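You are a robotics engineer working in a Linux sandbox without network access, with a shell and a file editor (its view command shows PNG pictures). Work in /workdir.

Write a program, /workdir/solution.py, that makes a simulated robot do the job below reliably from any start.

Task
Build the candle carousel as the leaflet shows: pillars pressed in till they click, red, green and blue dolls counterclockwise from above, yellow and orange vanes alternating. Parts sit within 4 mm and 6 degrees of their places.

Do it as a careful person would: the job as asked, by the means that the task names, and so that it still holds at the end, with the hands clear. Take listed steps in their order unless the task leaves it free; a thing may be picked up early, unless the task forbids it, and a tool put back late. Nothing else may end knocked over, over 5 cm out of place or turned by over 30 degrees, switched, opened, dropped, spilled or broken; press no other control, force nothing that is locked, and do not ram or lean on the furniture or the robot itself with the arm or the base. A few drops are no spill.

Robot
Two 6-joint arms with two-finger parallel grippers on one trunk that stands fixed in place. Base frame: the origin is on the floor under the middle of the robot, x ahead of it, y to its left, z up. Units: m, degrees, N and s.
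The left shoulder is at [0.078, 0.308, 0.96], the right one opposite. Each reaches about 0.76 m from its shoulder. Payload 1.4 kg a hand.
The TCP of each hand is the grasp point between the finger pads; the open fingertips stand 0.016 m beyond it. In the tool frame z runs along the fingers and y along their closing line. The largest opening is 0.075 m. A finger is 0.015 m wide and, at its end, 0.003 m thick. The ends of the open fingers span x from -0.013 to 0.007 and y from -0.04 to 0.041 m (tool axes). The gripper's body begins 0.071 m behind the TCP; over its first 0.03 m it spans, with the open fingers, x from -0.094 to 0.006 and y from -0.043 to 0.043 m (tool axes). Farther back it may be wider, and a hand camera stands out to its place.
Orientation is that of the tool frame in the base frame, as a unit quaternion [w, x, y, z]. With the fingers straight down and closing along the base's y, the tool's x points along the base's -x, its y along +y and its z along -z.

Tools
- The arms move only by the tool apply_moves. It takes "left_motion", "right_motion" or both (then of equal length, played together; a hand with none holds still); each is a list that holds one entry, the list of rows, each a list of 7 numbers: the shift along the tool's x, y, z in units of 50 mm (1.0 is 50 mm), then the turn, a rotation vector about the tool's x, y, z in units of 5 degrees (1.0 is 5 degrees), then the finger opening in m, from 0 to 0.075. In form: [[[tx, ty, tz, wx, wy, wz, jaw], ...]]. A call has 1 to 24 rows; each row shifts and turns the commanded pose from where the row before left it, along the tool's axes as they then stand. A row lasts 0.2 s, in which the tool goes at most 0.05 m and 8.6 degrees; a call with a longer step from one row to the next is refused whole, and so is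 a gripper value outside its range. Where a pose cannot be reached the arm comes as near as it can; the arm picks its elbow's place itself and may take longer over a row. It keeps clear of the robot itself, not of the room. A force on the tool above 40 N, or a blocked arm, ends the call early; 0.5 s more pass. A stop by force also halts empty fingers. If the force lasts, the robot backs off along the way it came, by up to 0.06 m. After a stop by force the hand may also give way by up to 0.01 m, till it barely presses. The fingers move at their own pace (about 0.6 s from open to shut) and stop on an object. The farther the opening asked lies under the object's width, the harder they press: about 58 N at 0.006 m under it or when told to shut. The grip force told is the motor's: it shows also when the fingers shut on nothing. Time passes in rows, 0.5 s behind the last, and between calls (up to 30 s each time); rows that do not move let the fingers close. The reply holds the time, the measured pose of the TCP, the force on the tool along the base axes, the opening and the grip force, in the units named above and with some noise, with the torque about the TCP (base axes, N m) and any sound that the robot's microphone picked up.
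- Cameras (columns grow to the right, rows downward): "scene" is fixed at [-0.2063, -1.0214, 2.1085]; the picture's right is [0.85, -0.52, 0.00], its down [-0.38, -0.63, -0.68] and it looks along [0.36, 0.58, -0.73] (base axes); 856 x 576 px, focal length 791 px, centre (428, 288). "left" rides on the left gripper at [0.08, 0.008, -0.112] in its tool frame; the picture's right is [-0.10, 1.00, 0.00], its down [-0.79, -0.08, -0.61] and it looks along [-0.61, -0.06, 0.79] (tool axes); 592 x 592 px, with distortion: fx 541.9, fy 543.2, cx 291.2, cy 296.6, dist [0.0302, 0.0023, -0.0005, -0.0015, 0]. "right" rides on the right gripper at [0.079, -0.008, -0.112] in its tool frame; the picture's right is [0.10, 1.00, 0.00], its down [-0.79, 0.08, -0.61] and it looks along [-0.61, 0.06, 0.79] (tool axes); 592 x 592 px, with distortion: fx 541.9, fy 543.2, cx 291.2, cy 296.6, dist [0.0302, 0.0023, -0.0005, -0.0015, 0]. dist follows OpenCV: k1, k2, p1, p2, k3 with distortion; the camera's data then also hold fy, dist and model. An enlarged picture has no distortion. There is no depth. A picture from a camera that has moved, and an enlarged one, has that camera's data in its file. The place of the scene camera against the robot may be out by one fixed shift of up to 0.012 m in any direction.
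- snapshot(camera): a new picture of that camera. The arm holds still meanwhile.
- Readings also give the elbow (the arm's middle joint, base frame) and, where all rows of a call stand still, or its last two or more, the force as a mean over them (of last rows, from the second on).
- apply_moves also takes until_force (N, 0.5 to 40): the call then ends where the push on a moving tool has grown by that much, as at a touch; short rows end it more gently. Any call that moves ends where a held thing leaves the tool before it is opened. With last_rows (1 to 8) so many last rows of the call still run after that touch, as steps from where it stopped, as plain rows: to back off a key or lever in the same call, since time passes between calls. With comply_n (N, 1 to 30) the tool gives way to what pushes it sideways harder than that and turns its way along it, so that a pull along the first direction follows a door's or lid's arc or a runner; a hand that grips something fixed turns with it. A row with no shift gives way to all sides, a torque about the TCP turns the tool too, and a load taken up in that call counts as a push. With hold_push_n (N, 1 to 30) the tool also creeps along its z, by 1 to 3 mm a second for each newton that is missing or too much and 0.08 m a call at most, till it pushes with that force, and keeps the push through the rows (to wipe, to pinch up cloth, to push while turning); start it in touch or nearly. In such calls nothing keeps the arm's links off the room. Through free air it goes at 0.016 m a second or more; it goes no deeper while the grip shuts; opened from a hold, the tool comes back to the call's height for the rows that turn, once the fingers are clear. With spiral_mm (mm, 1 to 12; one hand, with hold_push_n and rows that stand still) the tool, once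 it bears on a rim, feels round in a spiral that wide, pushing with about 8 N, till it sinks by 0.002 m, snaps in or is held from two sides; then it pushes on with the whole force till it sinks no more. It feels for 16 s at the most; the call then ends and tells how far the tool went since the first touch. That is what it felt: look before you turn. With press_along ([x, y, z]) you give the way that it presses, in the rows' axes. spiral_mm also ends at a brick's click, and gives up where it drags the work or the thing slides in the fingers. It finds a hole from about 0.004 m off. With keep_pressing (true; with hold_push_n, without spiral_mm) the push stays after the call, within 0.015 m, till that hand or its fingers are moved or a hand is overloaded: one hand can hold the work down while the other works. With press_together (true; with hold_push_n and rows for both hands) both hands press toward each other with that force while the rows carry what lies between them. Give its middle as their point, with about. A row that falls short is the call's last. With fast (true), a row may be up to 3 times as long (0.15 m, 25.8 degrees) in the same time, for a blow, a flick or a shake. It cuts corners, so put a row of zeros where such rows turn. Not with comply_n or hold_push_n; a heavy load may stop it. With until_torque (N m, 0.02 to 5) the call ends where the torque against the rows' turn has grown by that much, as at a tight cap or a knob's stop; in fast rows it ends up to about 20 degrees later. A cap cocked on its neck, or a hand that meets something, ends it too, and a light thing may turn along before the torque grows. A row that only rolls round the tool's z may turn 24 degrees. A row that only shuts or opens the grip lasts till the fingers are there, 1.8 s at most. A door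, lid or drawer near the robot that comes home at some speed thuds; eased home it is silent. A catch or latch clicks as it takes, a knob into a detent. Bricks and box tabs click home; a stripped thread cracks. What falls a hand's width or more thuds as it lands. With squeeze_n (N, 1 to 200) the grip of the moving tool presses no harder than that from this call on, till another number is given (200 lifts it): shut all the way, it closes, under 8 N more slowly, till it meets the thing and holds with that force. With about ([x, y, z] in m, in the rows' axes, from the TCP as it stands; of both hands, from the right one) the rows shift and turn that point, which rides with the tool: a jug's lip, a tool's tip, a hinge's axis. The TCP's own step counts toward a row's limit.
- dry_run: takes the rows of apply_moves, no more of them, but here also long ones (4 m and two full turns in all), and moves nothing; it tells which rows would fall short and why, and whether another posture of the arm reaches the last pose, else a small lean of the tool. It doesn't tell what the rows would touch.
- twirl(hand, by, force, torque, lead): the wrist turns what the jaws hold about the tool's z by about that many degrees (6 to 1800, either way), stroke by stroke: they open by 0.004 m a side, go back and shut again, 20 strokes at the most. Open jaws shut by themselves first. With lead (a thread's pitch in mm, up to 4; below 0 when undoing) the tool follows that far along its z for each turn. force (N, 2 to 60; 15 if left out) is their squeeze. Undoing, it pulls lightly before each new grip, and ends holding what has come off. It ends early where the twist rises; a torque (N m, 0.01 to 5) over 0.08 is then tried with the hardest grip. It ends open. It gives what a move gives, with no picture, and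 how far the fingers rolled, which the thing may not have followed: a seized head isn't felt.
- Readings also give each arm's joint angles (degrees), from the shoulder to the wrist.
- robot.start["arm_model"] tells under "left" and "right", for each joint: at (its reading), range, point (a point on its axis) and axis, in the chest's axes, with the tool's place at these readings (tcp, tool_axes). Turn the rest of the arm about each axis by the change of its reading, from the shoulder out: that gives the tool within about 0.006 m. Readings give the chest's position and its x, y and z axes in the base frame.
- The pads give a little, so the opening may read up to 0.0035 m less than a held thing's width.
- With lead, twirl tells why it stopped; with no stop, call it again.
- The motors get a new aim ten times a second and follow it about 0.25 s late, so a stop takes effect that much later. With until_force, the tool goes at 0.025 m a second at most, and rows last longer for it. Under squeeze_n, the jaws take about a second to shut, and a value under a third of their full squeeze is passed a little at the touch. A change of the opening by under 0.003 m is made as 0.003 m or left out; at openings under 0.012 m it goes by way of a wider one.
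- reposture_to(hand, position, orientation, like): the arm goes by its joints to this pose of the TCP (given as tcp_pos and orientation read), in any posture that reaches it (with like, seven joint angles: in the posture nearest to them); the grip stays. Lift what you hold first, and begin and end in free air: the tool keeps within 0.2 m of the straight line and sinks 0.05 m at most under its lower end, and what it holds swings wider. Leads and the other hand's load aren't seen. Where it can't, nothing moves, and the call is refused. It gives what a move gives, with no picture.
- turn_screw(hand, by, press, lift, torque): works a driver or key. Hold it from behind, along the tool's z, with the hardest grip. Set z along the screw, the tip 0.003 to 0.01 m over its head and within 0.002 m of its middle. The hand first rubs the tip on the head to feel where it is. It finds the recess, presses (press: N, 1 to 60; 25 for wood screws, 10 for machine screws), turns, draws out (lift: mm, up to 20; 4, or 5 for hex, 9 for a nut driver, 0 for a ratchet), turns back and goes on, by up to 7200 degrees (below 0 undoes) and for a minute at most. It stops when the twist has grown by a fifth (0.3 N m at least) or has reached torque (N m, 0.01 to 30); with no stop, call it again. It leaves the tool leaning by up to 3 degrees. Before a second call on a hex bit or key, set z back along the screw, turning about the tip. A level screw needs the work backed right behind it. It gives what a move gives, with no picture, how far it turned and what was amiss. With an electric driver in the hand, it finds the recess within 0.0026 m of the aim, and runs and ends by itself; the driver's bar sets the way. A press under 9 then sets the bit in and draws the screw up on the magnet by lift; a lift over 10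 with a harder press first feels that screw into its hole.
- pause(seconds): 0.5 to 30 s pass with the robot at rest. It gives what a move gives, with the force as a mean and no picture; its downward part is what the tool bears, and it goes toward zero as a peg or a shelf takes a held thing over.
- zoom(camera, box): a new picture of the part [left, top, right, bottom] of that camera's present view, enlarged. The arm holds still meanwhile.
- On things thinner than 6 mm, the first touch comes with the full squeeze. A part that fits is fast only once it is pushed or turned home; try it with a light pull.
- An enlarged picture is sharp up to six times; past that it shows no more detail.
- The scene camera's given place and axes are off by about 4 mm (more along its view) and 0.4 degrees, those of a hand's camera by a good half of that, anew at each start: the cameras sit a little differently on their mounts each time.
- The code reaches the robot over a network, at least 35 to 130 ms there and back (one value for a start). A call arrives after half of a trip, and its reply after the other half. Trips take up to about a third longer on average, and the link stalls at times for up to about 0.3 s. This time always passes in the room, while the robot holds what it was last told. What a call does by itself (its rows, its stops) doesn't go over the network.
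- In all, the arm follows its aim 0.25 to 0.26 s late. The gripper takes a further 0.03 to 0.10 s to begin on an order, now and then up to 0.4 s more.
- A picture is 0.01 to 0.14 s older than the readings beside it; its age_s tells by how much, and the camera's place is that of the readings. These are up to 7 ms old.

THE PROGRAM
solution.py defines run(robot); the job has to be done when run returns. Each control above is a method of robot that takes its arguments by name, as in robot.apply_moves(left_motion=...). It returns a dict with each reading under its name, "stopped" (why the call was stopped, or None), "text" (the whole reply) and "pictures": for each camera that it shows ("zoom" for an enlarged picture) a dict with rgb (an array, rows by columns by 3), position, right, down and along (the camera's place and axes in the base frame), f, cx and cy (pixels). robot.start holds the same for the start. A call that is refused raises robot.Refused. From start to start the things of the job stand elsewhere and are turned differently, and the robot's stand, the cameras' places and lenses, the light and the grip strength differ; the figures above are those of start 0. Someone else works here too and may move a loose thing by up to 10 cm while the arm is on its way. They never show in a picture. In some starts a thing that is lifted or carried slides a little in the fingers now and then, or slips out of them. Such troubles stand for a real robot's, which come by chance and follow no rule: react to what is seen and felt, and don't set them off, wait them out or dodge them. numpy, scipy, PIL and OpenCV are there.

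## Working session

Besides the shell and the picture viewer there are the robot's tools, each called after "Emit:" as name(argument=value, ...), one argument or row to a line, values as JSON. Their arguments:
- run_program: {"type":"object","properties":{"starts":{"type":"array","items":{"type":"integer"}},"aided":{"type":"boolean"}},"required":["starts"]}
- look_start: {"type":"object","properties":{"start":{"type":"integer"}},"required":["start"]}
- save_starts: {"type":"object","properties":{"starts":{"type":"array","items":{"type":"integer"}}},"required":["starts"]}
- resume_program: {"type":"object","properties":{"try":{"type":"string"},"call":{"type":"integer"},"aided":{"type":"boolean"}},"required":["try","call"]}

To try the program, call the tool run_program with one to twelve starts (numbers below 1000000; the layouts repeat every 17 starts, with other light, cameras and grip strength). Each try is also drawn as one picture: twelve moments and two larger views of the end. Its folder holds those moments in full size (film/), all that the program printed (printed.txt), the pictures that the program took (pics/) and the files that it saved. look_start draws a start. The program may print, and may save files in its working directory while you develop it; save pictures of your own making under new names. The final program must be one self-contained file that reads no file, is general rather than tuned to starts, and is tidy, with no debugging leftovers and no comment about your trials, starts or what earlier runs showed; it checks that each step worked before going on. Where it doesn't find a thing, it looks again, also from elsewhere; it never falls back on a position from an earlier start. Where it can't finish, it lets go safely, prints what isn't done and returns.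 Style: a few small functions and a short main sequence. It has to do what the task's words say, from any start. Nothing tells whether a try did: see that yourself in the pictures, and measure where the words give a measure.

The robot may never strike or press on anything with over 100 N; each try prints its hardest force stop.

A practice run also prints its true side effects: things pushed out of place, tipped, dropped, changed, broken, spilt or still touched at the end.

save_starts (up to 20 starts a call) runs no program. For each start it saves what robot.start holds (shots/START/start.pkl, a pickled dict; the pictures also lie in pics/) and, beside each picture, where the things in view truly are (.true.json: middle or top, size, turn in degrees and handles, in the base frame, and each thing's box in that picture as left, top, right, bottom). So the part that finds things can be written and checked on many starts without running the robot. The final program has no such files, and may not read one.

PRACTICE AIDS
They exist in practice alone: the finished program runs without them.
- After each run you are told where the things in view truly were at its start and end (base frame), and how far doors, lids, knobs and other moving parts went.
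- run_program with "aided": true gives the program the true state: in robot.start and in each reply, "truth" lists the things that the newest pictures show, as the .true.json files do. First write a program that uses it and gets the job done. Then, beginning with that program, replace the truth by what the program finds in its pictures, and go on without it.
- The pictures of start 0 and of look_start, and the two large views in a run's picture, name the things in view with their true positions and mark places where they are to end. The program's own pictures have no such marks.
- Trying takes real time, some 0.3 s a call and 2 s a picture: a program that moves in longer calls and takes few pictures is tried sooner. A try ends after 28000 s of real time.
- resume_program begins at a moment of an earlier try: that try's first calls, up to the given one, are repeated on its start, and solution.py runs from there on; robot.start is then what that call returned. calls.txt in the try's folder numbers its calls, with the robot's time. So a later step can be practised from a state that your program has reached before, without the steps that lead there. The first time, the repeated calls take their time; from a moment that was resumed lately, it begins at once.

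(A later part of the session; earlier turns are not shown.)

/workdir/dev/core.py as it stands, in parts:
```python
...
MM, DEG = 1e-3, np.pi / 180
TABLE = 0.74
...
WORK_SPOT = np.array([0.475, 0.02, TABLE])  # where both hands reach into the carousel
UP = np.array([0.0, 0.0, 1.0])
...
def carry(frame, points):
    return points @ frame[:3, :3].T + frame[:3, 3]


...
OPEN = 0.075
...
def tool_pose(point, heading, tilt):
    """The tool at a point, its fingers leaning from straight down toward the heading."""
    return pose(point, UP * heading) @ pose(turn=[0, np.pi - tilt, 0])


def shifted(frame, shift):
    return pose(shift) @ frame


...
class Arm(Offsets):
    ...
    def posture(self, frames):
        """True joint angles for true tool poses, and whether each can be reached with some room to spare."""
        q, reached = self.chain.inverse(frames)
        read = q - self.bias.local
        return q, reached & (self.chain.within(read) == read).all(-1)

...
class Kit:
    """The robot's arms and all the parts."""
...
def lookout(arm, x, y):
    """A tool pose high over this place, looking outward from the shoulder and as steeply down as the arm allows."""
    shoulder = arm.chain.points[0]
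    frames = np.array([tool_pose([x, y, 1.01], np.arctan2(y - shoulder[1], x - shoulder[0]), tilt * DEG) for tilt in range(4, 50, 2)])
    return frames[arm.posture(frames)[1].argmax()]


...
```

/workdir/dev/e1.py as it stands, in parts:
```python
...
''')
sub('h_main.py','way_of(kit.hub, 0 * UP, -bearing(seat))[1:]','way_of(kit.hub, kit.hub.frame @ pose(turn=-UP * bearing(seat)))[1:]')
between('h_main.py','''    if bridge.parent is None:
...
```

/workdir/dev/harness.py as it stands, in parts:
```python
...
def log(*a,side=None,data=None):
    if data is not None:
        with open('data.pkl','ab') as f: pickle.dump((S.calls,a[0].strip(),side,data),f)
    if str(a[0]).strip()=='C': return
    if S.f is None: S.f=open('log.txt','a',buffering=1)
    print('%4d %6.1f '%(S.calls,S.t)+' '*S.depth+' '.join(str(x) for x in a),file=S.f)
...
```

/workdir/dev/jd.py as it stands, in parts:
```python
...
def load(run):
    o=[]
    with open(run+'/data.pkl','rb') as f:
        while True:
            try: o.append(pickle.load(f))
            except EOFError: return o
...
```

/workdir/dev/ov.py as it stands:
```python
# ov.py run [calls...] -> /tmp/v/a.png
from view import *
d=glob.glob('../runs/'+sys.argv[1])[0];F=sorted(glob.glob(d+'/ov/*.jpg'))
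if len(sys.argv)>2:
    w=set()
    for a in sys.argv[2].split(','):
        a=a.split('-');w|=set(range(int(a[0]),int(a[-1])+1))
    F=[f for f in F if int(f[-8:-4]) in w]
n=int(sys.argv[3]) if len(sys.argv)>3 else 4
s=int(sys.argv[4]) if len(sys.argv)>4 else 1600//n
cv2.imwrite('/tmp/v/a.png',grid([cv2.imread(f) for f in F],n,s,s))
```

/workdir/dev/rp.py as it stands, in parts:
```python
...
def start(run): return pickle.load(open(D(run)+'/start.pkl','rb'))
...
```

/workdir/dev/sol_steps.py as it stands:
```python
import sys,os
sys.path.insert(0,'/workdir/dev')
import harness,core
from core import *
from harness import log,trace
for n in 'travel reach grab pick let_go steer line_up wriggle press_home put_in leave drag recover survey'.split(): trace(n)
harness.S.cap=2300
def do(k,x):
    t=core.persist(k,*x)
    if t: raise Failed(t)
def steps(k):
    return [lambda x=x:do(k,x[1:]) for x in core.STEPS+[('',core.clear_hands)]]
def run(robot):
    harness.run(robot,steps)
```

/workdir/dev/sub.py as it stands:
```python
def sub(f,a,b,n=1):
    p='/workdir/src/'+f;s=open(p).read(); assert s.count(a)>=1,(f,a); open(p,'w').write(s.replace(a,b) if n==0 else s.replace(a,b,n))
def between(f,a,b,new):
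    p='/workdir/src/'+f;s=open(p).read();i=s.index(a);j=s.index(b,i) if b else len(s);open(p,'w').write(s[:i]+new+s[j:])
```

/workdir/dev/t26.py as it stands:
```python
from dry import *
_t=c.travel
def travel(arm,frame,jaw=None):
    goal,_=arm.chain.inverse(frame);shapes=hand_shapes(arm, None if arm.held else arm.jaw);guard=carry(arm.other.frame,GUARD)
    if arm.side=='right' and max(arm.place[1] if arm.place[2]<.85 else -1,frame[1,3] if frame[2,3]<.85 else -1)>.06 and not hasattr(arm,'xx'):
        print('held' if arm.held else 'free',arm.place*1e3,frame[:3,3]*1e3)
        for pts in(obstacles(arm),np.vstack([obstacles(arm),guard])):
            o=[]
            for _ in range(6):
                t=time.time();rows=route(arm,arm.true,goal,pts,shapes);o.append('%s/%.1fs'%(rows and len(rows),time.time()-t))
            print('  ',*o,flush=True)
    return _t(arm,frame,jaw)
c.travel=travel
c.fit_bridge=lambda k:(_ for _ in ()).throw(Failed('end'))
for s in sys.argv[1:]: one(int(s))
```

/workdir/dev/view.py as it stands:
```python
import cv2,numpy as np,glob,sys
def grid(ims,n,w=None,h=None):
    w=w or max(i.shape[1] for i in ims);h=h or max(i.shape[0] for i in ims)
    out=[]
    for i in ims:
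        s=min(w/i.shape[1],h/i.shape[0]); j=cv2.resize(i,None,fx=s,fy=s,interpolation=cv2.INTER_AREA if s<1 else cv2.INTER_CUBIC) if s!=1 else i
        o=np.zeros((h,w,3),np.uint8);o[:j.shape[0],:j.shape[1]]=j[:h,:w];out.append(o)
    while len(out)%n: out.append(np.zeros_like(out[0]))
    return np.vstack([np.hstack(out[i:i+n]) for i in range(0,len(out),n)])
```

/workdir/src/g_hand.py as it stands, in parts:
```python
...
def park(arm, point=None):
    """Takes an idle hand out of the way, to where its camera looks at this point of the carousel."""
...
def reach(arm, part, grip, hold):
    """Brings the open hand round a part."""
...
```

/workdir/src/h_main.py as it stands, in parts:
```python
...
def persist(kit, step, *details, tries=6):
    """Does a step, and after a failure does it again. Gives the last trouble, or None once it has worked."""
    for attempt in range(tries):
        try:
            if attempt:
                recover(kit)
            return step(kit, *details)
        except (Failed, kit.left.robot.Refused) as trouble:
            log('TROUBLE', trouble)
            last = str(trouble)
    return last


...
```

```bash
cd /workdir/dev; cat > t27.py <<'EOF'
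from dry import *
class R: start=pickle.load(open('../shots/3/start.pkl','rb'))
k=Kit(R);arm=k.left;print(np.degrees(arm.chain.limits))
for point in([.411,.084,.76],[.475,.02,.76],[.475,.02,.9],[.54,-.04,.76]):
  for e in([.24,.38,1.07],[.24,.42,1.07],[.24,.48,1.07],[.24,.52,1.07],[.18,.42,1.07],[.18,.48,1.07],[.24,.48,1.0]):
    eye=np.array(e);way=point-eye
    frame=tool_pose(0*UP,np.arctan2(way[1],way[0]),np.arctan2(np.hypot(*way[:2]),-way[2])-23*DEG);frame=shifted(frame,eye-carry(frame,arm.mount[:3,3]))
    q,ok=arm.posture(frame);print(point,e,ok,np.degrees(q).round(),frame[:3,3]*1e3,'%.0f'%(np.linalg.norm(way)*1e3))
EOF
python3 t27.py
```

```text
[[-148.  -88.   30.  -88.    2. -118.]
 [ 173.  118.  175.   88.  178.  118.]]
[0.411, 0.084, 0.76] [0.24, 0.38, 1.07] True [  0. -15. 113.  70.  69. -57.] [ 292.4  273.5 1001.9] 461
[0.411, 0.084, 0.76] [0.24, 0.42, 1.07] True [-11. -14. 111.  76.  64. -72.] [ 288.1  308.  1007.7] 488
[0.411, 0.084, 0.76] [0.24, 0.48, 1.07] False [-28.  -8. 104.  86.  59. -95.] [ 282.4  361.7 1015.7] 531
[0.411, 0.084, 0.76] [0.24, 0.52, 1.07] False [ -37.   -2.   98.   88.   58. -108.] [ 279.1  398.5 1020.6] 562
[0.411, 0.084, 0.76] [0.18, 0.42, 1.07] True [-17. -25. 117.  79.  62. -71.] [ 243.7  313.4 1012.4] 512
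[0.411, 0.084, 0.76] [0.18, 0.48, 1.07] False [-37. -17. 110.  88.  57. -98.] [ 237.1  366.4 1019.3] 553
[0.411, 0.084, 0.76] [0.24, 0.48, 1.0] True [ -31.   -7.  118.   75.   52. -100.] [284.6 356.8 960.5] 494
[0.475, 0.02, 0.76] [0.24, 0.38, 1.07] True [ -3. -17. 112.  68.  63. -56.] [ 301.9  270.7 1015.5] 530
[0.475, 0.02, 0.76] [0.24, 0.42, 1.07] True [-14. -14. 109.  75.  58. -71.] [ 297.6  306.3 1020. ] 558
[0.475, 0.02, 0.76] [0.24, 0.48, 1.07] False [-30.  -7. 102.  87.  54. -93.] [ 291.8  361.1 1026.3] 602
[0.475, 0.02, 0.76] [0.24, 0.52, 1.07] False [ -38.   -0.   95.   88.   53. -107.] [ 288.4  398.4 1030.1] 634
[0.475, 0.02, 0.76] [0.18, 0.42, 1.07] True [-21. -25. 115.  79.  56. -71.] [ 250.   311.7 1024.1] 586
[0.475, 0.02, 0.76] [0.18, 0.48, 1.07] False [-39. -15. 108.  88.  53. -98.] [ 243.8  365.9 1029.5] 628
[0.475, 0.02, 0.76] [0.24, 0.48, 1.0] True [-33.  -6. 116.  76.  48. -98.] [293.6 357.7 970.2] 570
[0.475, 0.02, 0.9] [0.24, 0.38, 1.07] True [-10. -20. 111.  68.  49. -59.] [ 307.1  262.8 1048. ] 462
[0.475, 0.02, 0.9] [0.24, 0.42, 1.07] True [-22. -15. 106.  80.  44. -77.] [ 301.7  299.3 1051.4] 494
[0.475, 0.02, 0.9] [0.24, 0.48, 1.07] False [ -36.   -3.   95.   88.   42. -104.] [ 294.8  355.4 1055.9] 544
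[0.475, 0.02, 0.9] [0.24, 0.52, 1.07] False [ -44.    6.   83.   88.   44. -118.] [ 290.8  393.4 1058.6] 578
[0.475, 0.02, 0.9] [0.18, 0.42, 1.07] False [-31. -24. 112.  86.  42. -82.] [ 254.2  306.1 1054.3] 525
[0.475, 0.02, 0.9] [0.18, 0.48, 1.07] False [ -47.  -10.  100.   88.   42. -112.] [ 246.8  361.2 1058.2] 572
[0.475, 0.02, 0.9] [0.24, 0.48, 1.0] False [ -40.   -1.  110.   88.   36. -113.] [ 295.1  354.8 1003.2] 526
[0.54, -0.04, 0.76] [0.24, 0.38, 1.07] True [ -6. -18. 111.  66.  59. -54.] [ 308.8  270.1 1026.2] 602
[0.54, -0.04, 0.76] [0.24, 0.42, 1.07] True [-17. -15. 108.  74.  54. -69.] [ 304.7  306.3 1029.7] 631
[0.54, -0.04, 0.76] [0.24, 0.48, 1.07] False [-32.  -6. 100.  87.  50. -92.] [ 299.1  361.7 1034.6] 676
[0.54, -0.04, 0.76] [0.24, 0.52, 1.07] False [ -40.    1.   93.   88.   50. -105.] [ 295.7  399.3 1037.6] 707
[0.54, -0.04, 0.76] [0.18, 0.42, 1.07] True [-24. -25. 114.  80.  52. -72.] [ 254.9  311.5 1033.1] 661
[0.54, -0.04, 0.76] [0.18, 0.48, 1.07] False [-41. -14. 106.  88.  49. -99.] [ 249.   366.4 1037.4] 704
[0.54, -0.04, 0.76] [0.24, 0.48, 1.0] True [-34.  -6. 115.  75.  45. -96.] [300.5 359.3 977.5] 647
```

```bash
cd /workdir/dev; PYTHONPATH=. python3 - <<'EOF'
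from sub import *
between('g_hand.py','def park(arm','def reach(','''def park(arm, point=None):
    """Takes an idle hand out of the way, to where its camera looks at this point of the carousel."""
    crowded = point is not None and arm.sign * point[1] > 0.06 and point[0] < WORK_SPOT[0] - 0.03
    eye = np.array([0.21, 0.46, 1.0] if crowded else [0.24, 0.38, 1.07]) * [1, arm.sign, 1]
    way = (WORK_SPOT if point is None else point) - eye
    frame = tool_pose(0 * UP, np.arctan2(way[1], way[0]), np.arctan2(np.hypot(*way[:2]), -way[2]) - 23 * DEG)
    off = np.linalg.norm(arm.camera.place - eye)
    if arm.held:
        travel(arm, lookout(arm, 0.42, arm.sign * 0.3))
    elif off > 0.13 or point is not None and (off > 0.05 or frame[:3, 2] @ arm.frame[:3, 2] < np.cos(5 * DEG)):
        travel(arm, shifted(frame, eye - carry(frame, arm.mount[:3, 3])), OPEN)


''')
EOF
python3 build.py; sed -i 's/for e in(.*):$/for e in([.24,.38,1.07],[.21,.46,1.0]):/; s/for point in(.*):$/for point in([.411,.084,.76],[.411,.064,.76],[.43,.12,.76],[.39,.12,.76],[.401,.06,.775],[.44,.07,.79]):/' t27.py; python3 t27.py
(python3 t26.py 3 >/tmp/o1 & python3 t26.py 6 >/tmp/o2; wait) 2>&1; cat /tmp/o1 /tmp/o2| cut -c1-260
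```

```text
[[-148.  -88.   30.  -88.    2. -118.]
 [ 173.  118.  175.   88.  178.  118.]]
[0.411, 0.084, 0.76] [0.24, 0.38, 1.07] True [  0. -15. 113.  70.  69. -57.] [ 292.4  273.5 1001.9] 461
[0.411, 0.084, 0.76] [0.21, 0.46, 1.0] True [-30. -15. 124.  73.  52. -92.] [264.6 341.1 959.9] 489
[0.411, 0.064, 0.76] [0.24, 0.38, 1.07] True [ -0. -16. 113.  70.  67. -59.] [ 290.2  270.6 1004.8] 475
[0.411, 0.064, 0.76] [0.21, 0.46, 1.0] True [-31. -15. 124.  74.  51. -95.] [262.4 339.4 962.1] 505
[0.43, 0.12, 0.76] [0.24, 0.38, 1.07] True [ -0. -13. 112.  68.  71. -52.] [302.3 281.4 998.4] 447
[0.43, 0.12, 0.76] [0.21, 0.46, 1.0] True [-29. -15. 124.  68.  54. -85.] [273.8 346.8 957. ] 471
[0.39, 0.12, 0.76] [0.24, 0.38, 1.07] True [  2. -14. 113.  70.  72. -57.] [290.  277.5 994.4] 432
[0.39, 0.12, 0.76] [0.21, 0.46, 1.0] True [-28. -16. 125.  71.  55. -91.] [263.2 342.6 954. ] 453
[0.401, 0.06, 0.775] [0.24, 0.38, 1.07] True [ -0. -17. 113.  71.  66. -61.] [ 287.6  267.9 1007.6] 464
[0.401, 0.06, 0.775] [0.21, 0.46, 1.0] True [-32. -15. 123.  77.  50. -98.] [259.8 337.3 965.5] 497
[0.44, 0.07, 0.79] [0.24, 0.38, 1.07] True [ -2. -16. 112.  68.  65. -56.] [ 300.5  271.6 1012.5] 463
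[0.44, 0.07, 0.79] [0.21, 0.46, 1.0] True [-33. -15. 123.  74.  48. -93.] [270.9 341.1 970.2] 499
held [ 537.2 -252.3  786.1] [419.3  83.1 801.1]
   30/2.0s 30/1.9s 30/2.0s 30/2.3s 30/2.1s 29/1.9s
   31/2.0s 31/2.1s 30/2.4s 31/2.3s 31/2.1s 31/2.2s
free [420.6  70.8 822.3] [ 296.6 -266.8 1016.7]
   20/0.7s 20/0.6s 20/0.6s 20/0.8s 20/0.6s 20/0.6s
   20/0.6s 20/0.6s 20/0.8s 20/0.6s 20/0.7s 20/0.6s
held [ 574.3 -142.   786.1] [419.3  83.1 801.1]
   27/1.4s 28/1.2s 27/1.3s 29/1.3s 28/1.2s 28/1.4s
   29/1.5s 28/1.4s 30/1.4s 29/1.3s 29/1.3s 29/1.3s
free [420.6  70.8 822.3] [ 605.3 -220.1  809.1]
   26/0.9s 27/0.9s 27/0.9s 26/0.9s 26/0.9s 27/1.0s
   27/1.0s 27/1.0s 28/1.0s 27/0.9s 27/1.0s 27/1.0s
3 |be |ba drag |tu L13 |do L6 |do L9 |do drag L9 |pi L13 |pi L12 |li R6 L6 |li R8 |li R5 |li R12 |<l FAILED end 94s
held [ 519.  -253.4  786.1] [414.7  88.7 801.1]
   27/2.1s 29/2.5s 28/2.4s 30/2.2s 29/2.1s 28/2.3s
   31/2.5s 28/2.2s 28/2.1s 28/2.3s 28/2.3s 28/2.1s
free [416.4  73.4 821.4] [ 596.7 -288.5  809.1]
   27/0.8s 27/1.0s 28/1.0s 27/1.1s 27/1.3s 27/0.8s
   28/1.0s 27/0.9s 28/0.9s 28/1.0s 27/0.9s 26/0.9s
6 |be |ba drag |tu L13 |do L11 |do drag L10 |do drag L7 |pi L13 |pi L12 |li L9 L7 |li R8 |li R7 |li R12 |<l FAILED end 72s
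```

```bash
cd /workdir/dev; PYTHONPATH=. python3 - <<'EOF'
from sub import *
sub('g_hand.py','arm.sign * point[1] > 0.06 and point[0] < WORK_SPOT[0] - 0.03','arm.sign * point[1] > 0.05 and point[2] < TABLE + 0.05')
sub('h_main.py','''kit.left.robot.Refused) as trouble:
            log('TROUBLE', trouble)''','''kit.left.robot.Refused, ValueError) as trouble:
            log('TROUBLE', type(trouble).__name__, trouble)''')
EOF
python3 build.py; (python3 dry.py 33 8  & python3 dry.py 36 13 ; wait) 2>&1 | cut -c1-330; sed -i "s/leave drag recover/leave drag put_back stroke recover/" sol_steps.py; cp sol_steps.py ../solution.py
```

```text
33 |be |ba drag |tu L13 |do L6 |do drag L10 |do drag L9 |pi L13 |pi L12 |li R8 L6 |li R9 |li R7 |li R12 |br --1 drag L9 L9 |hu L13 |va R7 drag |va R4 drag |va R4 drag |va R4 drag |va R3 drag |va R3 43s
36 |be |ba drag |tu L13 |do L9 |do drag R11 |do drag L11 |pi L14 |pi L12 |li R8 L8 |li R7 |li R6 |li R11 |br --1 drag L10 L10 |hu L13 |va R8 drag |va R4 drag |va R4 drag |va R4 drag |va R2 drag |va R3 49s
13 |be |ba drag |tu L13 |do L10 |do drag L8 |do drag L9 |pi L14 |pi L12 |li R7 L9 |li R6 |li R7 |li R11 |br L10 L10 |hu L13 |va R7 drag |va R4 drag |va R3 drag |va R4 drag |va R3 drag |va R3 47s
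8 |be |ba drag |tu L13 |do L10 |do drag L9 |do drag L10 |pi L14 |pi L12 |li R9 L8 |li R8 |li R6 |li R11 |br L5 L5 |hu L12 |va R8 drag |va R4 drag |va R4 drag |va R4 drag |va R4 drag |va R4 53s
```

Emit:
run_program(
  starts=[203,206,216,218],
)

```text
start 203: the program ran to its end; ended at 1525 s after 995 calls; force stops 0; side effects: none; picture: runs/024_start203/film.png
truly, at the start (base frame, m): carousel base middle [0.531, 0.046, 0.75], turned -92.0 degrees; doll turntable middle [0.423, 0.423, 0.834], turned -101.0 degrees; red carousel doll middle [0.619, 0.231, 0.773], turned -93.0 degrees; green carousel doll middle [0.566, 0.253, 0.773], turned -81.0 degrees; blue carousel doll middle [0.499, 0.296, 0.773], turned -68.0 degrees; carousel bridge middle [0.693, 0.291, 0.747], turned -98.0 degrees; rotor hub middle [0.581, 0.427, 0.762], turned -89.0 degrees; yellow vane middle [0.435, -0.137, 0.766], turned -5.0 degrees; orange vane middle [0.43, -0.187, 0.766], turned -5.0 degrees; yellow vane middle [0.416, -0.336, 0.766], turned -5.0 degrees; orange vane middle [0.426, -0.237, 0.766], turned -5.0 degrees; yellow vane middle [0.412, -0.386, 0.766], turned -5.0 degrees; orange vane middle [0.421, -0.287, 0.766], turned -5.0 degrees; tea light middle [0.574, -0.157, 0.748], turned -101.0 degrees; tea light middle [0.639, -0.12, 0.748], turned -87.0 degrees; tea light middle [0.565, -0.262, 0.748], turned -83.0 degrees
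truly, at the end (base frame, m): carousel base middle [0.478, 0.026, 0.75], turned 180.0 degrees; doll turntable middle [0.478, 0.027, 0.833], turned -23.0 degrees; red carousel doll middle [0.499, -0.001, 0.801], turned -36.0 degrees; green carousel doll middle [0.491, 0.058, 0.801], turned 97.0 degrees; blue carousel doll middle [0.443, 0.023, 0.801], turned -128.0 degrees; carousel bridge middle [0.478, 0.026, 0.883], turned 180.0 degrees; rotor hub middle [0.478, 0.026, 0.925], turned -61.0 degrees; yellow vane middle [0.544, 0.025, 0.923], turned -1.0 degrees; orange vane middle [0.511, 0.084, 0.923], turned 59.0 degrees; yellow vane middle [0.445, 0.084, 0.923], turned 119.0 degrees; orange vane middle [0.51, -0.032, 0.923], turned -61.0 degrees; yellow vane middle [0.444, -0.031, 0.923], turned -121.0 degrees; orange vane middle [0.411, 0.027, 0.923], turned 179.0 degrees; tea light middle [0.414, 0.09, 0.763], turned -12.0 degrees; tea light middle [0.54, -0.038, 0.763], turned -37.0 degrees; tea light middle [0.541, 0.09, 0.763], turned -25.0 degrees
ok t=1525

start 206: the program ran to its end; ended at 1797 s after 1167 calls; force stops 0; side effects: none; picture: runs/024_start206/film.png
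truly, at the start (base frame, m): carousel base middle [0.551, 0.04, 0.75], turned -86.0 degrees; doll turntable middle [0.423, 0.415, 0.834], turned -78.0 degrees; red carousel doll middle [0.587, 0.203, 0.773], turned -62.0 degrees; green carousel doll middle [0.402, 0.204, 0.773], turned -92.0 degrees; blue carousel doll middle [0.529, 0.198, 0.773], turned -98.0 degrees; carousel bridge middle [0.646, 0.302, 0.747], turned -87.0 degrees; rotor hub middle [0.549, 0.426, 0.762], turned -86.0 degrees; yellow vane middle [0.429, -0.135, 0.766], turned -5.0 degrees; orange vane middle [0.425, -0.184, 0.766], turned -5.0 degrees; yellow vane middle [0.413, -0.334, 0.766], turned -5.0 degrees; orange vane middle [0.421, -0.234, 0.766], turned -5.0 degrees; yellow vane middle [0.409, -0.384, 0.766], turned -5.0 degrees; orange vane middle [0.417, -0.284, 0.766], turned -5.0 degrees; tea light middle [0.594, -0.133, 0.748], turned -115.0 degrees; tea light middle [0.543, -0.217, 0.748], turned -101.0 degrees; tea light middle [0.655, -0.186, 0.748], turned -92.0 degrees
truly, at the end (base frame, m): carousel base middle [0.486, 0.043, 0.75], turned 0.0 degrees; doll turntable middle [0.486, 0.043, 0.833], turned -19.0 degrees; red carousel doll middle [0.509, 0.017, 0.801], turned 118.0 degrees; green carousel doll middle [0.497, 0.076, 0.801], turned 122.0 degrees; blue carousel doll middle [0.453, 0.036, 0.801], turned -132.0 degrees; carousel bridge middle [0.486, 0.044, 0.883], turned 0.0 degrees; rotor hub middle [0.486, 0.043, 0.925], turned -55.0 degrees; yellow vane middle [0.552, 0.048, 0.923], turned 5.0 degrees; orange vane middle [0.514, 0.103, 0.923], turned 65.0 degrees; yellow vane middle [0.448, 0.098, 0.923], turned 125.0 degrees; orange vane middle [0.524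, -0.012, 0.923], turned -55.0 degrees; yellow vane middle [0.457, -0.017, 0.923], turned -115.0 degrees; orange vane middle [0.42, 0.038, 0.923], turned -175.0 degrees; tea light middle [0.422, -0.02, 0.763], turned -72.0 degrees; tea light middle [0.549, 0.107, 0.763], turned -45.0 degrees; tea light middle [0.422, 0.107, 0.763], turned -138.0 degrees
ok t=1797

start 216: the program ran to its end; ended at 1573 s after 994 calls; force stops 0; side effects: none; picture: runs/024_start216/film.png
truly, at the start (base frame, m): carousel base middle [0.564, 0.043, 0.75], turned -88.0 degrees; doll turntable middle [0.375, 0.34, 0.834], turned -92.0 degrees; green carousel doll middle [0.496, 0.21, 0.773], turned -111.0 degrees; blue carousel doll middle [0.561, 0.303, 0.773], turned -119.0 degrees; carousel bridge middle [0.638, 0.273, 0.747], turned -94.0 degrees; rotor hub middle [0.594, 0.459, 0.762], turned -125.0 degrees; yellow vane middle [0.437, -0.162, 0.766], turned -3.0 degrees; orange vane middle [0.435, -0.211, 0.766], turned -3.0 degrees; yellow vane middle [0.427, -0.361, 0.766], turned -3.0 degrees; orange vane middle [0.432, -0.261, 0.766], turned -3.0 degrees; yellow vane middle [0.424, -0.411, 0.766], turned -3.0 degrees; orange vane middle [0.429, -0.311, 0.766], turned -3.0 degrees; tea light middle [0.631, -0.132, 0.748], turned -92.0 degrees; tea light middle [0.637, -0.213, 0.748], turned -69.0 degrees; tea light middle [0.596, -0.283, 0.748], turned -113.0 degrees; tea light middle [0.683, -0.364, 0.748], turned -66.0 degrees
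truly, at the end (base frame, m): carousel base middle [0.477, 0.038, 0.75], turned -1.0 degrees; doll turntable middle [0.477, 0.038, 0.833], turned -18.0 degrees; red carousel doll middle [0.499, 0.012, 0.801], turned 124.0 degrees; green carousel doll middle [0.488, 0.07, 0.801], turned 178.0 degrees; blue carousel doll middle [0.444, 0.031, 0.801], turned -109.0 degrees; carousel bridge middle [0.477, 0.037, 0.883], turned 179.0 degrees; rotor hub middle [0.477, 0.038, 0.925], turned -118.0 degrees; yellow vane middle [0.543, 0.04, 0.923], turned 2.0 degrees; orange vane middle [0.507, 0.097, 0.923], turned 62.0 degrees; yellow vane middle [0.441, 0.094, 0.923], turned 122.0 degrees; orange vane middle [0.512, -0.019, 0.923], turned -58.0 degrees; yellow vane middle [0.445, -0.021, 0.923], turned -118.0 degrees; orange vane middle [0.41, 0.035, 0.923], turned -178.0 degrees; tea light middle [0.414, 0.102, 0.763], turned -103.0 degrees; tea light middle [0.411, -0.025, 0.763], turned -39.0 degrees; tea light middle [0.541, 0.1, 0.763], turned -82.0 degrees
ok t=1573

start 218: the program ran to its end; ended at 385 s after 199 calls; force stops 0; side effects: none; picture: runs/024_start218/film.png
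truly, at the start (base frame, m): carousel base middle [0.556, 0.046, 0.75], turned -85.0 degrees; doll turntable middle [0.424, 0.404, 0.834], turned -97.0 degrees; red carousel doll middle [0.578, 0.221, 0.773], turned -109.0 degrees; green carousel doll middle [0.557, 0.35, 0.773], turned -94.0 degrees; blue carousel doll middle [0.513, 0.22, 0.773], turned -60.0 degrees; carousel bridge middle [0.64, 0.302, 0.747], turned -99.0 degrees; rotor hub middle [0.577, 0.477, 0.762], turned -70.0 degrees; yellow vane middle [0.43, -0.116, 0.766], turned -2.0 degrees; orange vane middle [0.428, -0.166, 0.766], turned -2.0 degrees; yellow vane middle [0.422, -0.316, 0.766], turned -2.0 degrees; orange vane middle [0.426, -0.216, 0.766], turned -2.0 degrees; yellow vane middle [0.42, -0.366, 0.766], turned -2.0 degrees; orange vane middle [0.424, -0.266, 0.766], turned -2.0 degrees; tea light middle [0.573, -0.145, 0.748], turned -67.0 degrees; tea light middle [0.655, -0.14, 0.748], turned -82.0 degrees; tea light middle [0.601, -0.259, 0.748], turned -128.0 degrees
truly, at the end (base frame, m): carousel base middle [0.485, 0.037, 0.75], turned 0.0 degrees; doll turntable middle [0.484, 0.037, 0.833], turned -143.0 degrees; red carousel doll middle [0.578, 0.221, 0.773], turned -109.0 degrees; green carousel doll middle [0.557, 0.35, 0.773], turned -94.0 degrees; blue carousel doll middle [0.513, 0.22, 0.773], turned -60.0 degrees; carousel bridge middle [0.682, 0.391, 0.747], turned -100.0 degrees; rotor hub middle [0.577, 0.477, 0.762], turned -70.0 degrees; yellow vane middle [0.43, -0.116, 0.766], turned -2.0 degrees; orange vane middle [0.428, -0.166, 0.766], turned -2.0 degrees; yellow vane middle [0.422, -0.316, 0.766], turned -2.0 degrees; orange vane middle [0.426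, -0.216, 0.766], turned -2.0 degrees; yellow vane middle [0.42, -0.366, 0.766], turned -2.0 degrees; orange vane middle [0.424, -0.266, 0.766], turned -2.0 degrees; tea light middle [0.573, -0.145, 0.748], turned -67.0 degrees; tea light middle [0.655, -0.14, 0.748], turned -82.0 degrees; tea light middle [0.601, -0.259, 0.748], turned -128.0 degrees
FAILED step 3 the red doll is not where it should be
```

```bash
cd /workdir/dev; python3 brief.py 024 | sed -E 's/ sits \[[^]]*\] \[[^]]*\]//g' | cut -c1-420
```

```text
== 024_start203
 ck1@15 27s: NOTE tints [0. -80. -155. -126. 124. 116.]
 ck2@48 65s: STE togo [-29.3 55.3 -0.] -89.8 gap 8.5 togo [2.5 -15.6 0.] -9.6 gap 9.0 togo [-2.9 -9.1 -0.] -1.4
 ck3@81 50s: l turntable gap 9.2 h3 [-0.4 -0.4 12.5] [0.1 0.1 0.1]
 ck4@112 49s: l red doll gap 23.8 h3 [0.5 0.6 0.3]
 ck5@158 80s: STE togo [0. 0. 0.] -99.7 gap 9.2 togo [-0. 0. 0.] 0.0 l green doll gap 23.9 h3 [1. 0.2 0.3]
 ck6@210 89s: STE togo [-0. 0. 0.] -118.1 gap 9.2 togo [-0. -0. 0.] 0.5 l blue doll gap 24.5 h5 [0.1 -0.5 -0.4]
 ck7@239 47s: l pillar gap 16.9 h2 [0.1 0.2 3.7] p12F @234 SOUND ['heard: snap'] p20T
 ck8@272 50s: l pillar gap 17.1 h2 [-0.1 0.3 5.4] [0. 0.2 1.] p12F @267 SOUND ['heard: snap'] p20T
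 ck9@359 141s: r tea light gap 36.5 h5 [0.2 0.6 0.5] l tea light gap 36.7 h8 [-0.2 1. 0.6]
 ck10@413 93s: r tea light @363 TROUBLE Failed the tea light is not where it should be r tea light gap 36.7 h5 [-0.4 -0.9 0.5]
 ck11@471 82s: r tea light gap 36.5 h12 [-0.2 0.9 0.6]
 ck12@530 82s: r tea light gap 36.5 h6 [2.1 -0.4 5.8] h5 [1.1 0.3 0.7]
 ck13@600 112s: l bridge gap 25.2 h8 [-1.7 0.5 18.4] [0.6 0.2 0.3]
 ck14@632 48s: l hub gap 16.7 h3 [-0.2 -1. 6.1] [-0.1 -0.6 -0.8]
 ck15@677 69s: r yellow vane gap 12.1 h5 [0.4 0.1 7.2] [0. -0.1 0.9]
 ck16@726 72s: r orange vane gap 12.1 h7 [0.8 0.2 6.1] [0.3 0.2 0.9]
 ck17@777 74s: r yellow vane gap 12.1 h8 [0.5 0.2 8.9] [0.2 0.2 0.8]
 ck18@816 62s: r orange vane gap 12.1 h4 [0.4 0.2 6.5] [0.3 0.3 0.9]
 ck19@931 143s: r yellow vane gap 12.1 h16 [-2.3 0.3 15.6] h6 [-4.7 1.9 15.8] h5 [1.1 0.4 6.4] [0.4 0.4 0.8]
 ck20@992 82s: r orange vane gap 12.1 h12 [0.7 0.3 2.1] [0.5 0.4 0.5]
 ck21@995 7s: 
== 024_start206
 ck1@27 51s: NOTE tints [116. -122. -119. -140. 104. 0.]
 ck2@45 38s: STE togo [-0.7 -67.9 -0.] 88.9 gap 8.8 togo [-2.3 -6.3 -0.] 2.2
 ck3@84 59s: l turntable gap 9.1 h5 [0. 0.3 4.4] [-0.1 0.3 0.1]
 ck4@130 69s: l red doll gap 23.4 h8 [0.5 -0.9 0.4]
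 ck5@181 93s: STE togo [-0. -0. 0.] -118.0 gap 9.1 togo [0. 0. 0.] 0.0 r green doll gap 23.4 h4 [0.8 -0. 0.5]
 ck6@231 94s: STE togo [0. 0. 0.] -119.9 gap 9.4 togo [0. 0. 0.] 0.2 l blue doll gap 24.2 h4 [0.6 -3.1 0.5]
 ck7@271 64s: l pillar gap 16.9 h4 [0.3 0.4 11.4] [0.2 0.2 0.9] p12F p20F @266 SOUND ['heard: snap'] p27T
 ck8@309 58s: l pillar gap 16.9 h4 [-0.5 -0. 11.6] [0. 0.2 1.1] p12F @304 SOUND ['heard: snap'] p20T
 ck9@428 179s: r tea light gap 36.7 h7 [0.3 0.5 4.2] h2 [0.3 1.2 5.2] h6 [0.4 0.2 0.4] l tea light gap 36.9 h7 [-0.4 0.7 0.7]
 ck10@461 54s: r tea light gap 36.7 h3 [-0.3 -0.8 0.3]
 ck11@513 80s: r tea light gap 36.7 h10 [0.2 0.7 0.6]
 ck12@559 74s: r tea light gap 36.7 h6 [0.8 -0.5 0.6]
 ck13@646 133s: l bridge gap 25.2 h4 [2. -0.5 27.7] h4 [1.5 -1.5 27.8] h5 [-1.4 0.4 18.2] [-0.6 0.3 1.4]
 ck14@701 76s: l hub gap 16.9 h10 [-0.3 -0.5 2.6] [-0.2 0.1 -0.8]
 ck15@780 113s: r yellow vane gap 12.2 h15 [0.6 0.3 3.9] [0.1 0.3 0.9]
 ck16@847 100s: r orange vane gap 12.2 h12 [0.2 0.2 6.5] [-0.1 0.2 0.8]
 ck17@927 118s: r yellow vane gap 12.0 h16 [0.4 0. 0.5]
 ck18@1073 190s: r orange vane gap 12.2 h16 [-1.8 1.4 15.6] h5 [-1. 0.3 14.6] h14 [0.3 0.2 3.1] [0.1 0.2 0.8]
 ck19@1120 76s: r yellow vane gap 12.0 h6 [0.7 0. 6.] [0.2 0.2 0.8]
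 ck20@1164 70s: r orange vane gap 12.2 h5 [0.4 0.3 7.9] [0. 0.3 0.7]
 ck21@1167 7s: 
== 024_start216
 ck1@15 26s: NOTE tints [78. -157. -121. -134. 127. 115.]
 ck2@32 35s: STE togo [6.7 -89.9 -0.] 89.6 gap 8.8 togo [-4.9 -6.4 -0.] 2.7
 ck3@66 54s: l turntable gap 9.0 h3 [0.3 -0.5 10.2] [0. 0.4 0.]
 ck4@99 56s: l red doll gap 24.4 h4 [0.8 0.4 0.4]
 ck5@149 87s: STE togo [-0. 0. 0.] -118.3 gap 9.0 togo [0. 0. 0.] 0.4 l green doll gap 23.7 h4 [0.1 -0. 0.3]
 ck6@194 79s: STE togo [0. 0. -0.] -116.1 gap 9.2 togo [0. 0. 0.] 0.2 l blue doll gap 23.3 h3 [-0.5 -0.5 -0.3]
 ck7@232 57s: l pillar gap 17.0 h4 [0.1 0.3 6.8] [0.2 0. 0.8] p12F @227 SOUND ['heard: snap'] p20T
 ck8@276 63s: l pillar gap 17.0 h7 [-0.1 0.2 2.7] p12F @271 SOUND ['heard: snap'] p20T
 ck9@361 139s: r tea light gap 36.5 h5 [0.2 1. 0.4] l tea light gap 36.7 h7 [-0.5 0.5 0.3]
 ck10@424 88s: r tea light gap 36.5 h11 [-0.4 -0.9 4.4] h1 [-0.5 -0.7 1.8]
 ck11@462 62s: r tea light gap 36.7 h5 [-0. 0.8 0.7]
 ck12@503 68s: r tea light gap 36.7 h5 [0.9 -0.3 0.5]
 ck13@593 161s: l bridge gap 25.2 @534 STOPPED stopped in row 6 (left hand): the held thing left the tool; the commanded pose is now the me @534 TROUBLE Failed the bridge slipped out of the fingers l bridge gap 25.2 h6 [-1.4 0.8 18.4] [-0.8 0.1 0.5]
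 ck14@645 79s: l hub @597 TROUBLE Failed the hub has moved l hub gap 16.8 h7 [-0. -1.7 5.2] [0.5 1.1 -0.5]
 ck15@703 90s: r yellow vane gap 12.0 h8 [0.6 -0.1 4.3] [0.1 0.1 0.9]
 ck16@765 88s: r orange vane gap 12.2 h11 [0.9 -0.4 6.] [0.3 -0. 0.9]
 ck17@826 85s: r yellow vane gap 12.2 h11 [0.4 -0. 3.2] [0.1 0. 0.9]
 ck18@872 72s: r orange vane gap 12.0 h6 [0.3 0. 7.7] [0.1 0.2 0.9]
 ck19@919 74s: r yellow vane gap 12.2 h6 [0.6 0.4 1.9] [0.2 0.1 0.9]
 ck20@991 98s: r orange vane gap 12.0 h15 [0.9 0.4 3.8] [0.5 0.4 0.6]
 ck21@994 7s: 
== 024_start218
 ck1@15 27s: NOTE tints [0. -73. -140. -144. 137. 130.]
 ck2@48 66s: STE togo [-4.2 -66.3 -0.] 89.1 gap 8.3 togo [4.7 7.7 0.] 10.3 gap 8.5 togo [-1.8 1.3 -0.] 1.6
 ck3@83 58s: l turntable gap 9.0 h3 [-0.1 0.4 11.8] [-0.1 0.4 -0.1]
 end@199: l red doll @89 TROUBLE Failed the red doll is not where it should be l red doll @111 TROUBLE Failed the red doll is not where it should be l red doll @132 TROUBLE Failed the red doll is not where it should be l red doll @154 TROUBLE Failed the red doll is not where it should be l red doll @178 TROUBLE Failed the red doll is not where it should be l red doll @199 TROUBLE Failed the red doll is not where it s
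```

View /workdir/runs/024_start203/film.png

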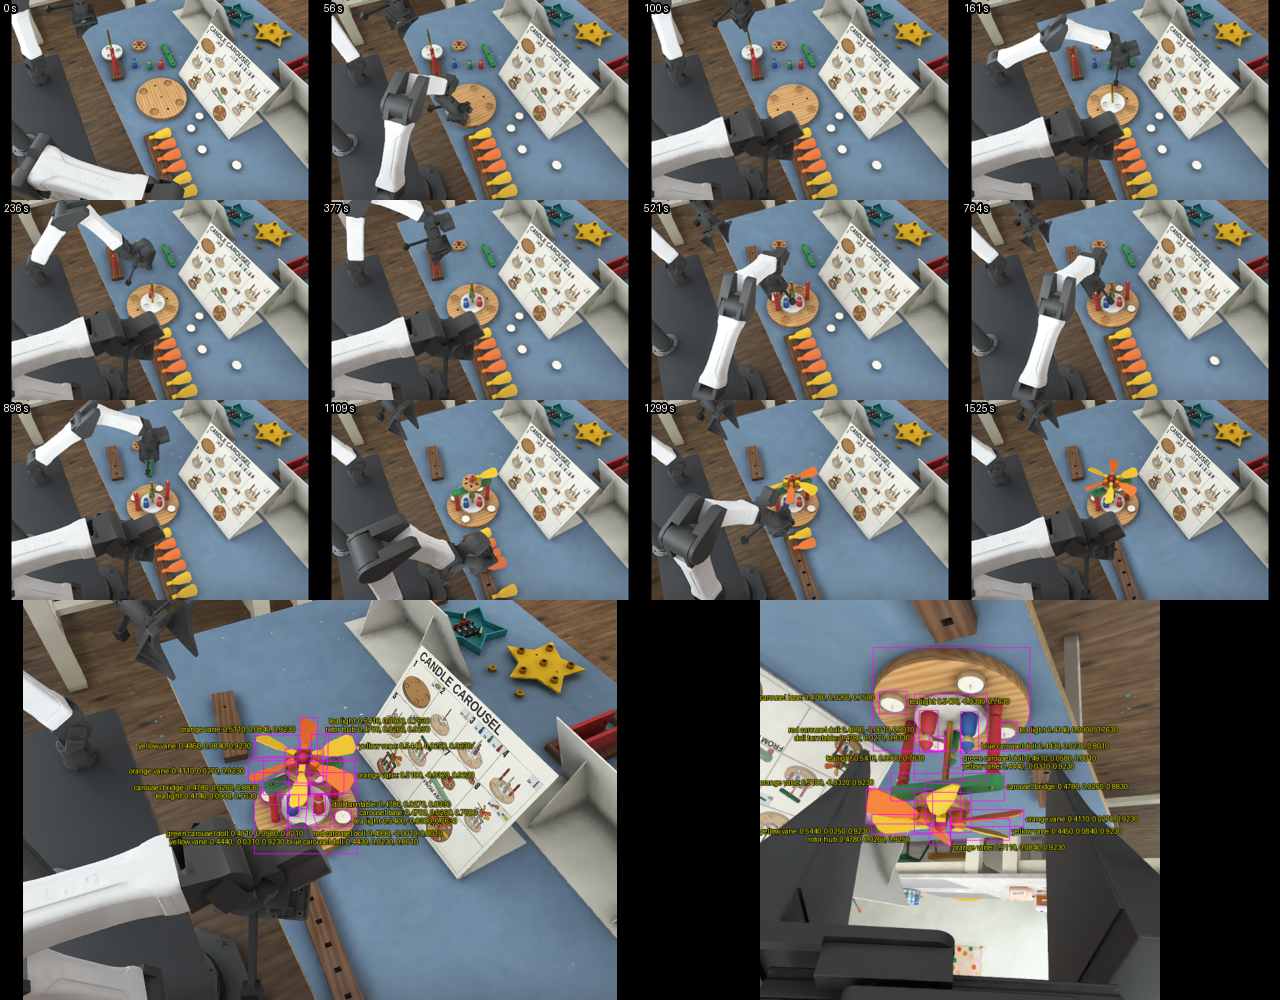

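```bash
cd /workdir/dev; cp -r ../src src_024; awk '$1>=83 && $1<=112' ../runs/024_start218/log.txt | grep -v ' J ' | cut -c1-200; python3 ov.py 024_start218 84-111 4 400
```

```text
  83  153.2 CHECKPOINT 3 real 287 cpu 21 pics 33
  83  153.2   plan (np.int64(0), np.int64(0), np.int64(0), np.int64(9)) 8.788840322905195
  83  153.2 pick left red doll
  83  153.2  reach left red doll
  83  153.2   travel left
  85  159.9     fits bridge:0.88 bluedo:0.70 reddol:0.80
  87  163.4      miss [ -5.2  -0.5 -27.4] [-0.  -0.8 -0.2] z 23.3
  87  163.4     fits bridge:0.91 bluedo:0.74 reddol:0.82
  89  165.9   FAILED the red doll is not where it should be
  89  165.9  FAILED the red doll is not where it should be
  89  165.9 TROUBLE Failed the red doll is not where it should be
  89  165.9 recover
  89  165.9  travel left
  89  165.9     fits bluedo:0.77 bridge:0.90 reddol:0.00 reddol:0.00 reddol:0.00 reddol:0.00
  92  175.6  survey
  92  175.6   travel left
  94  178.6   travel left
  94  178.6      fits finger:0.76 base:0.82 turnta:0.87 bluedo:0.72 yellow:0.81 tealig:0.58 reddol:0.85 reddol:0.85
  96  182.1   travel left
  96  182.1      fits finger:0.77 hub:0.92 bridge:0.94 base:0.86 bluedo:0.72 holder:0.84 greend:0.76 reddol:0.85
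  98  185.4   travel right
  98  185.4      fits finger:0.77 holder:0.83 hub:0.90 pillar:0.83 greend:0.82 pillar:0.83 bluedo:0.74
 100  189.2   travel right
 100  189.2      fits finger:0.76 base:0.81 turnta:0.84 yellow:0.92 tealig:0.74 tealig:0.78
 102  192.5   travel right
 102  192.5      fits finger:0.77 tealig:0.77 tealig:0.79 tealig:0.79
 104  195.6   plan (np.int64(0), np.int64(0), np.int64(0), np.int64(9)) 8.608515407337944
 104  195.6 pick left red doll
 104  195.6  reach left red doll
 104  195.6   travel left
 104  195.6      fits finger:0.78 rack:0.79 orange:0.79 orange:0.80 yellow:0.83 yellow:0.83 tealig:0.75 tealig:0.78
 107  204.0     fits bridge:0.92 bluedo:0.73 reddol:0.85
 109  207.2      miss [ -1.1  -2.3 -26.4] [ 0.5 -0.1  0.3] z 19.8
 109  207.2     fits bluedo:0.79 bridge:0.91 reddol:0.83
 111  209.7   FAILED the red doll is not where it should be
 111  209.7  FAILED the red doll is not where it should be
 111  209.7 TROUBLE Failed the red doll is not where it should be
 111  209.7 recover
 111  209.7  travel left
 111  209.7     fits bluedo:0.76 bridge:0.90 reddol:- reddol:- reddol:- reddol:-
```

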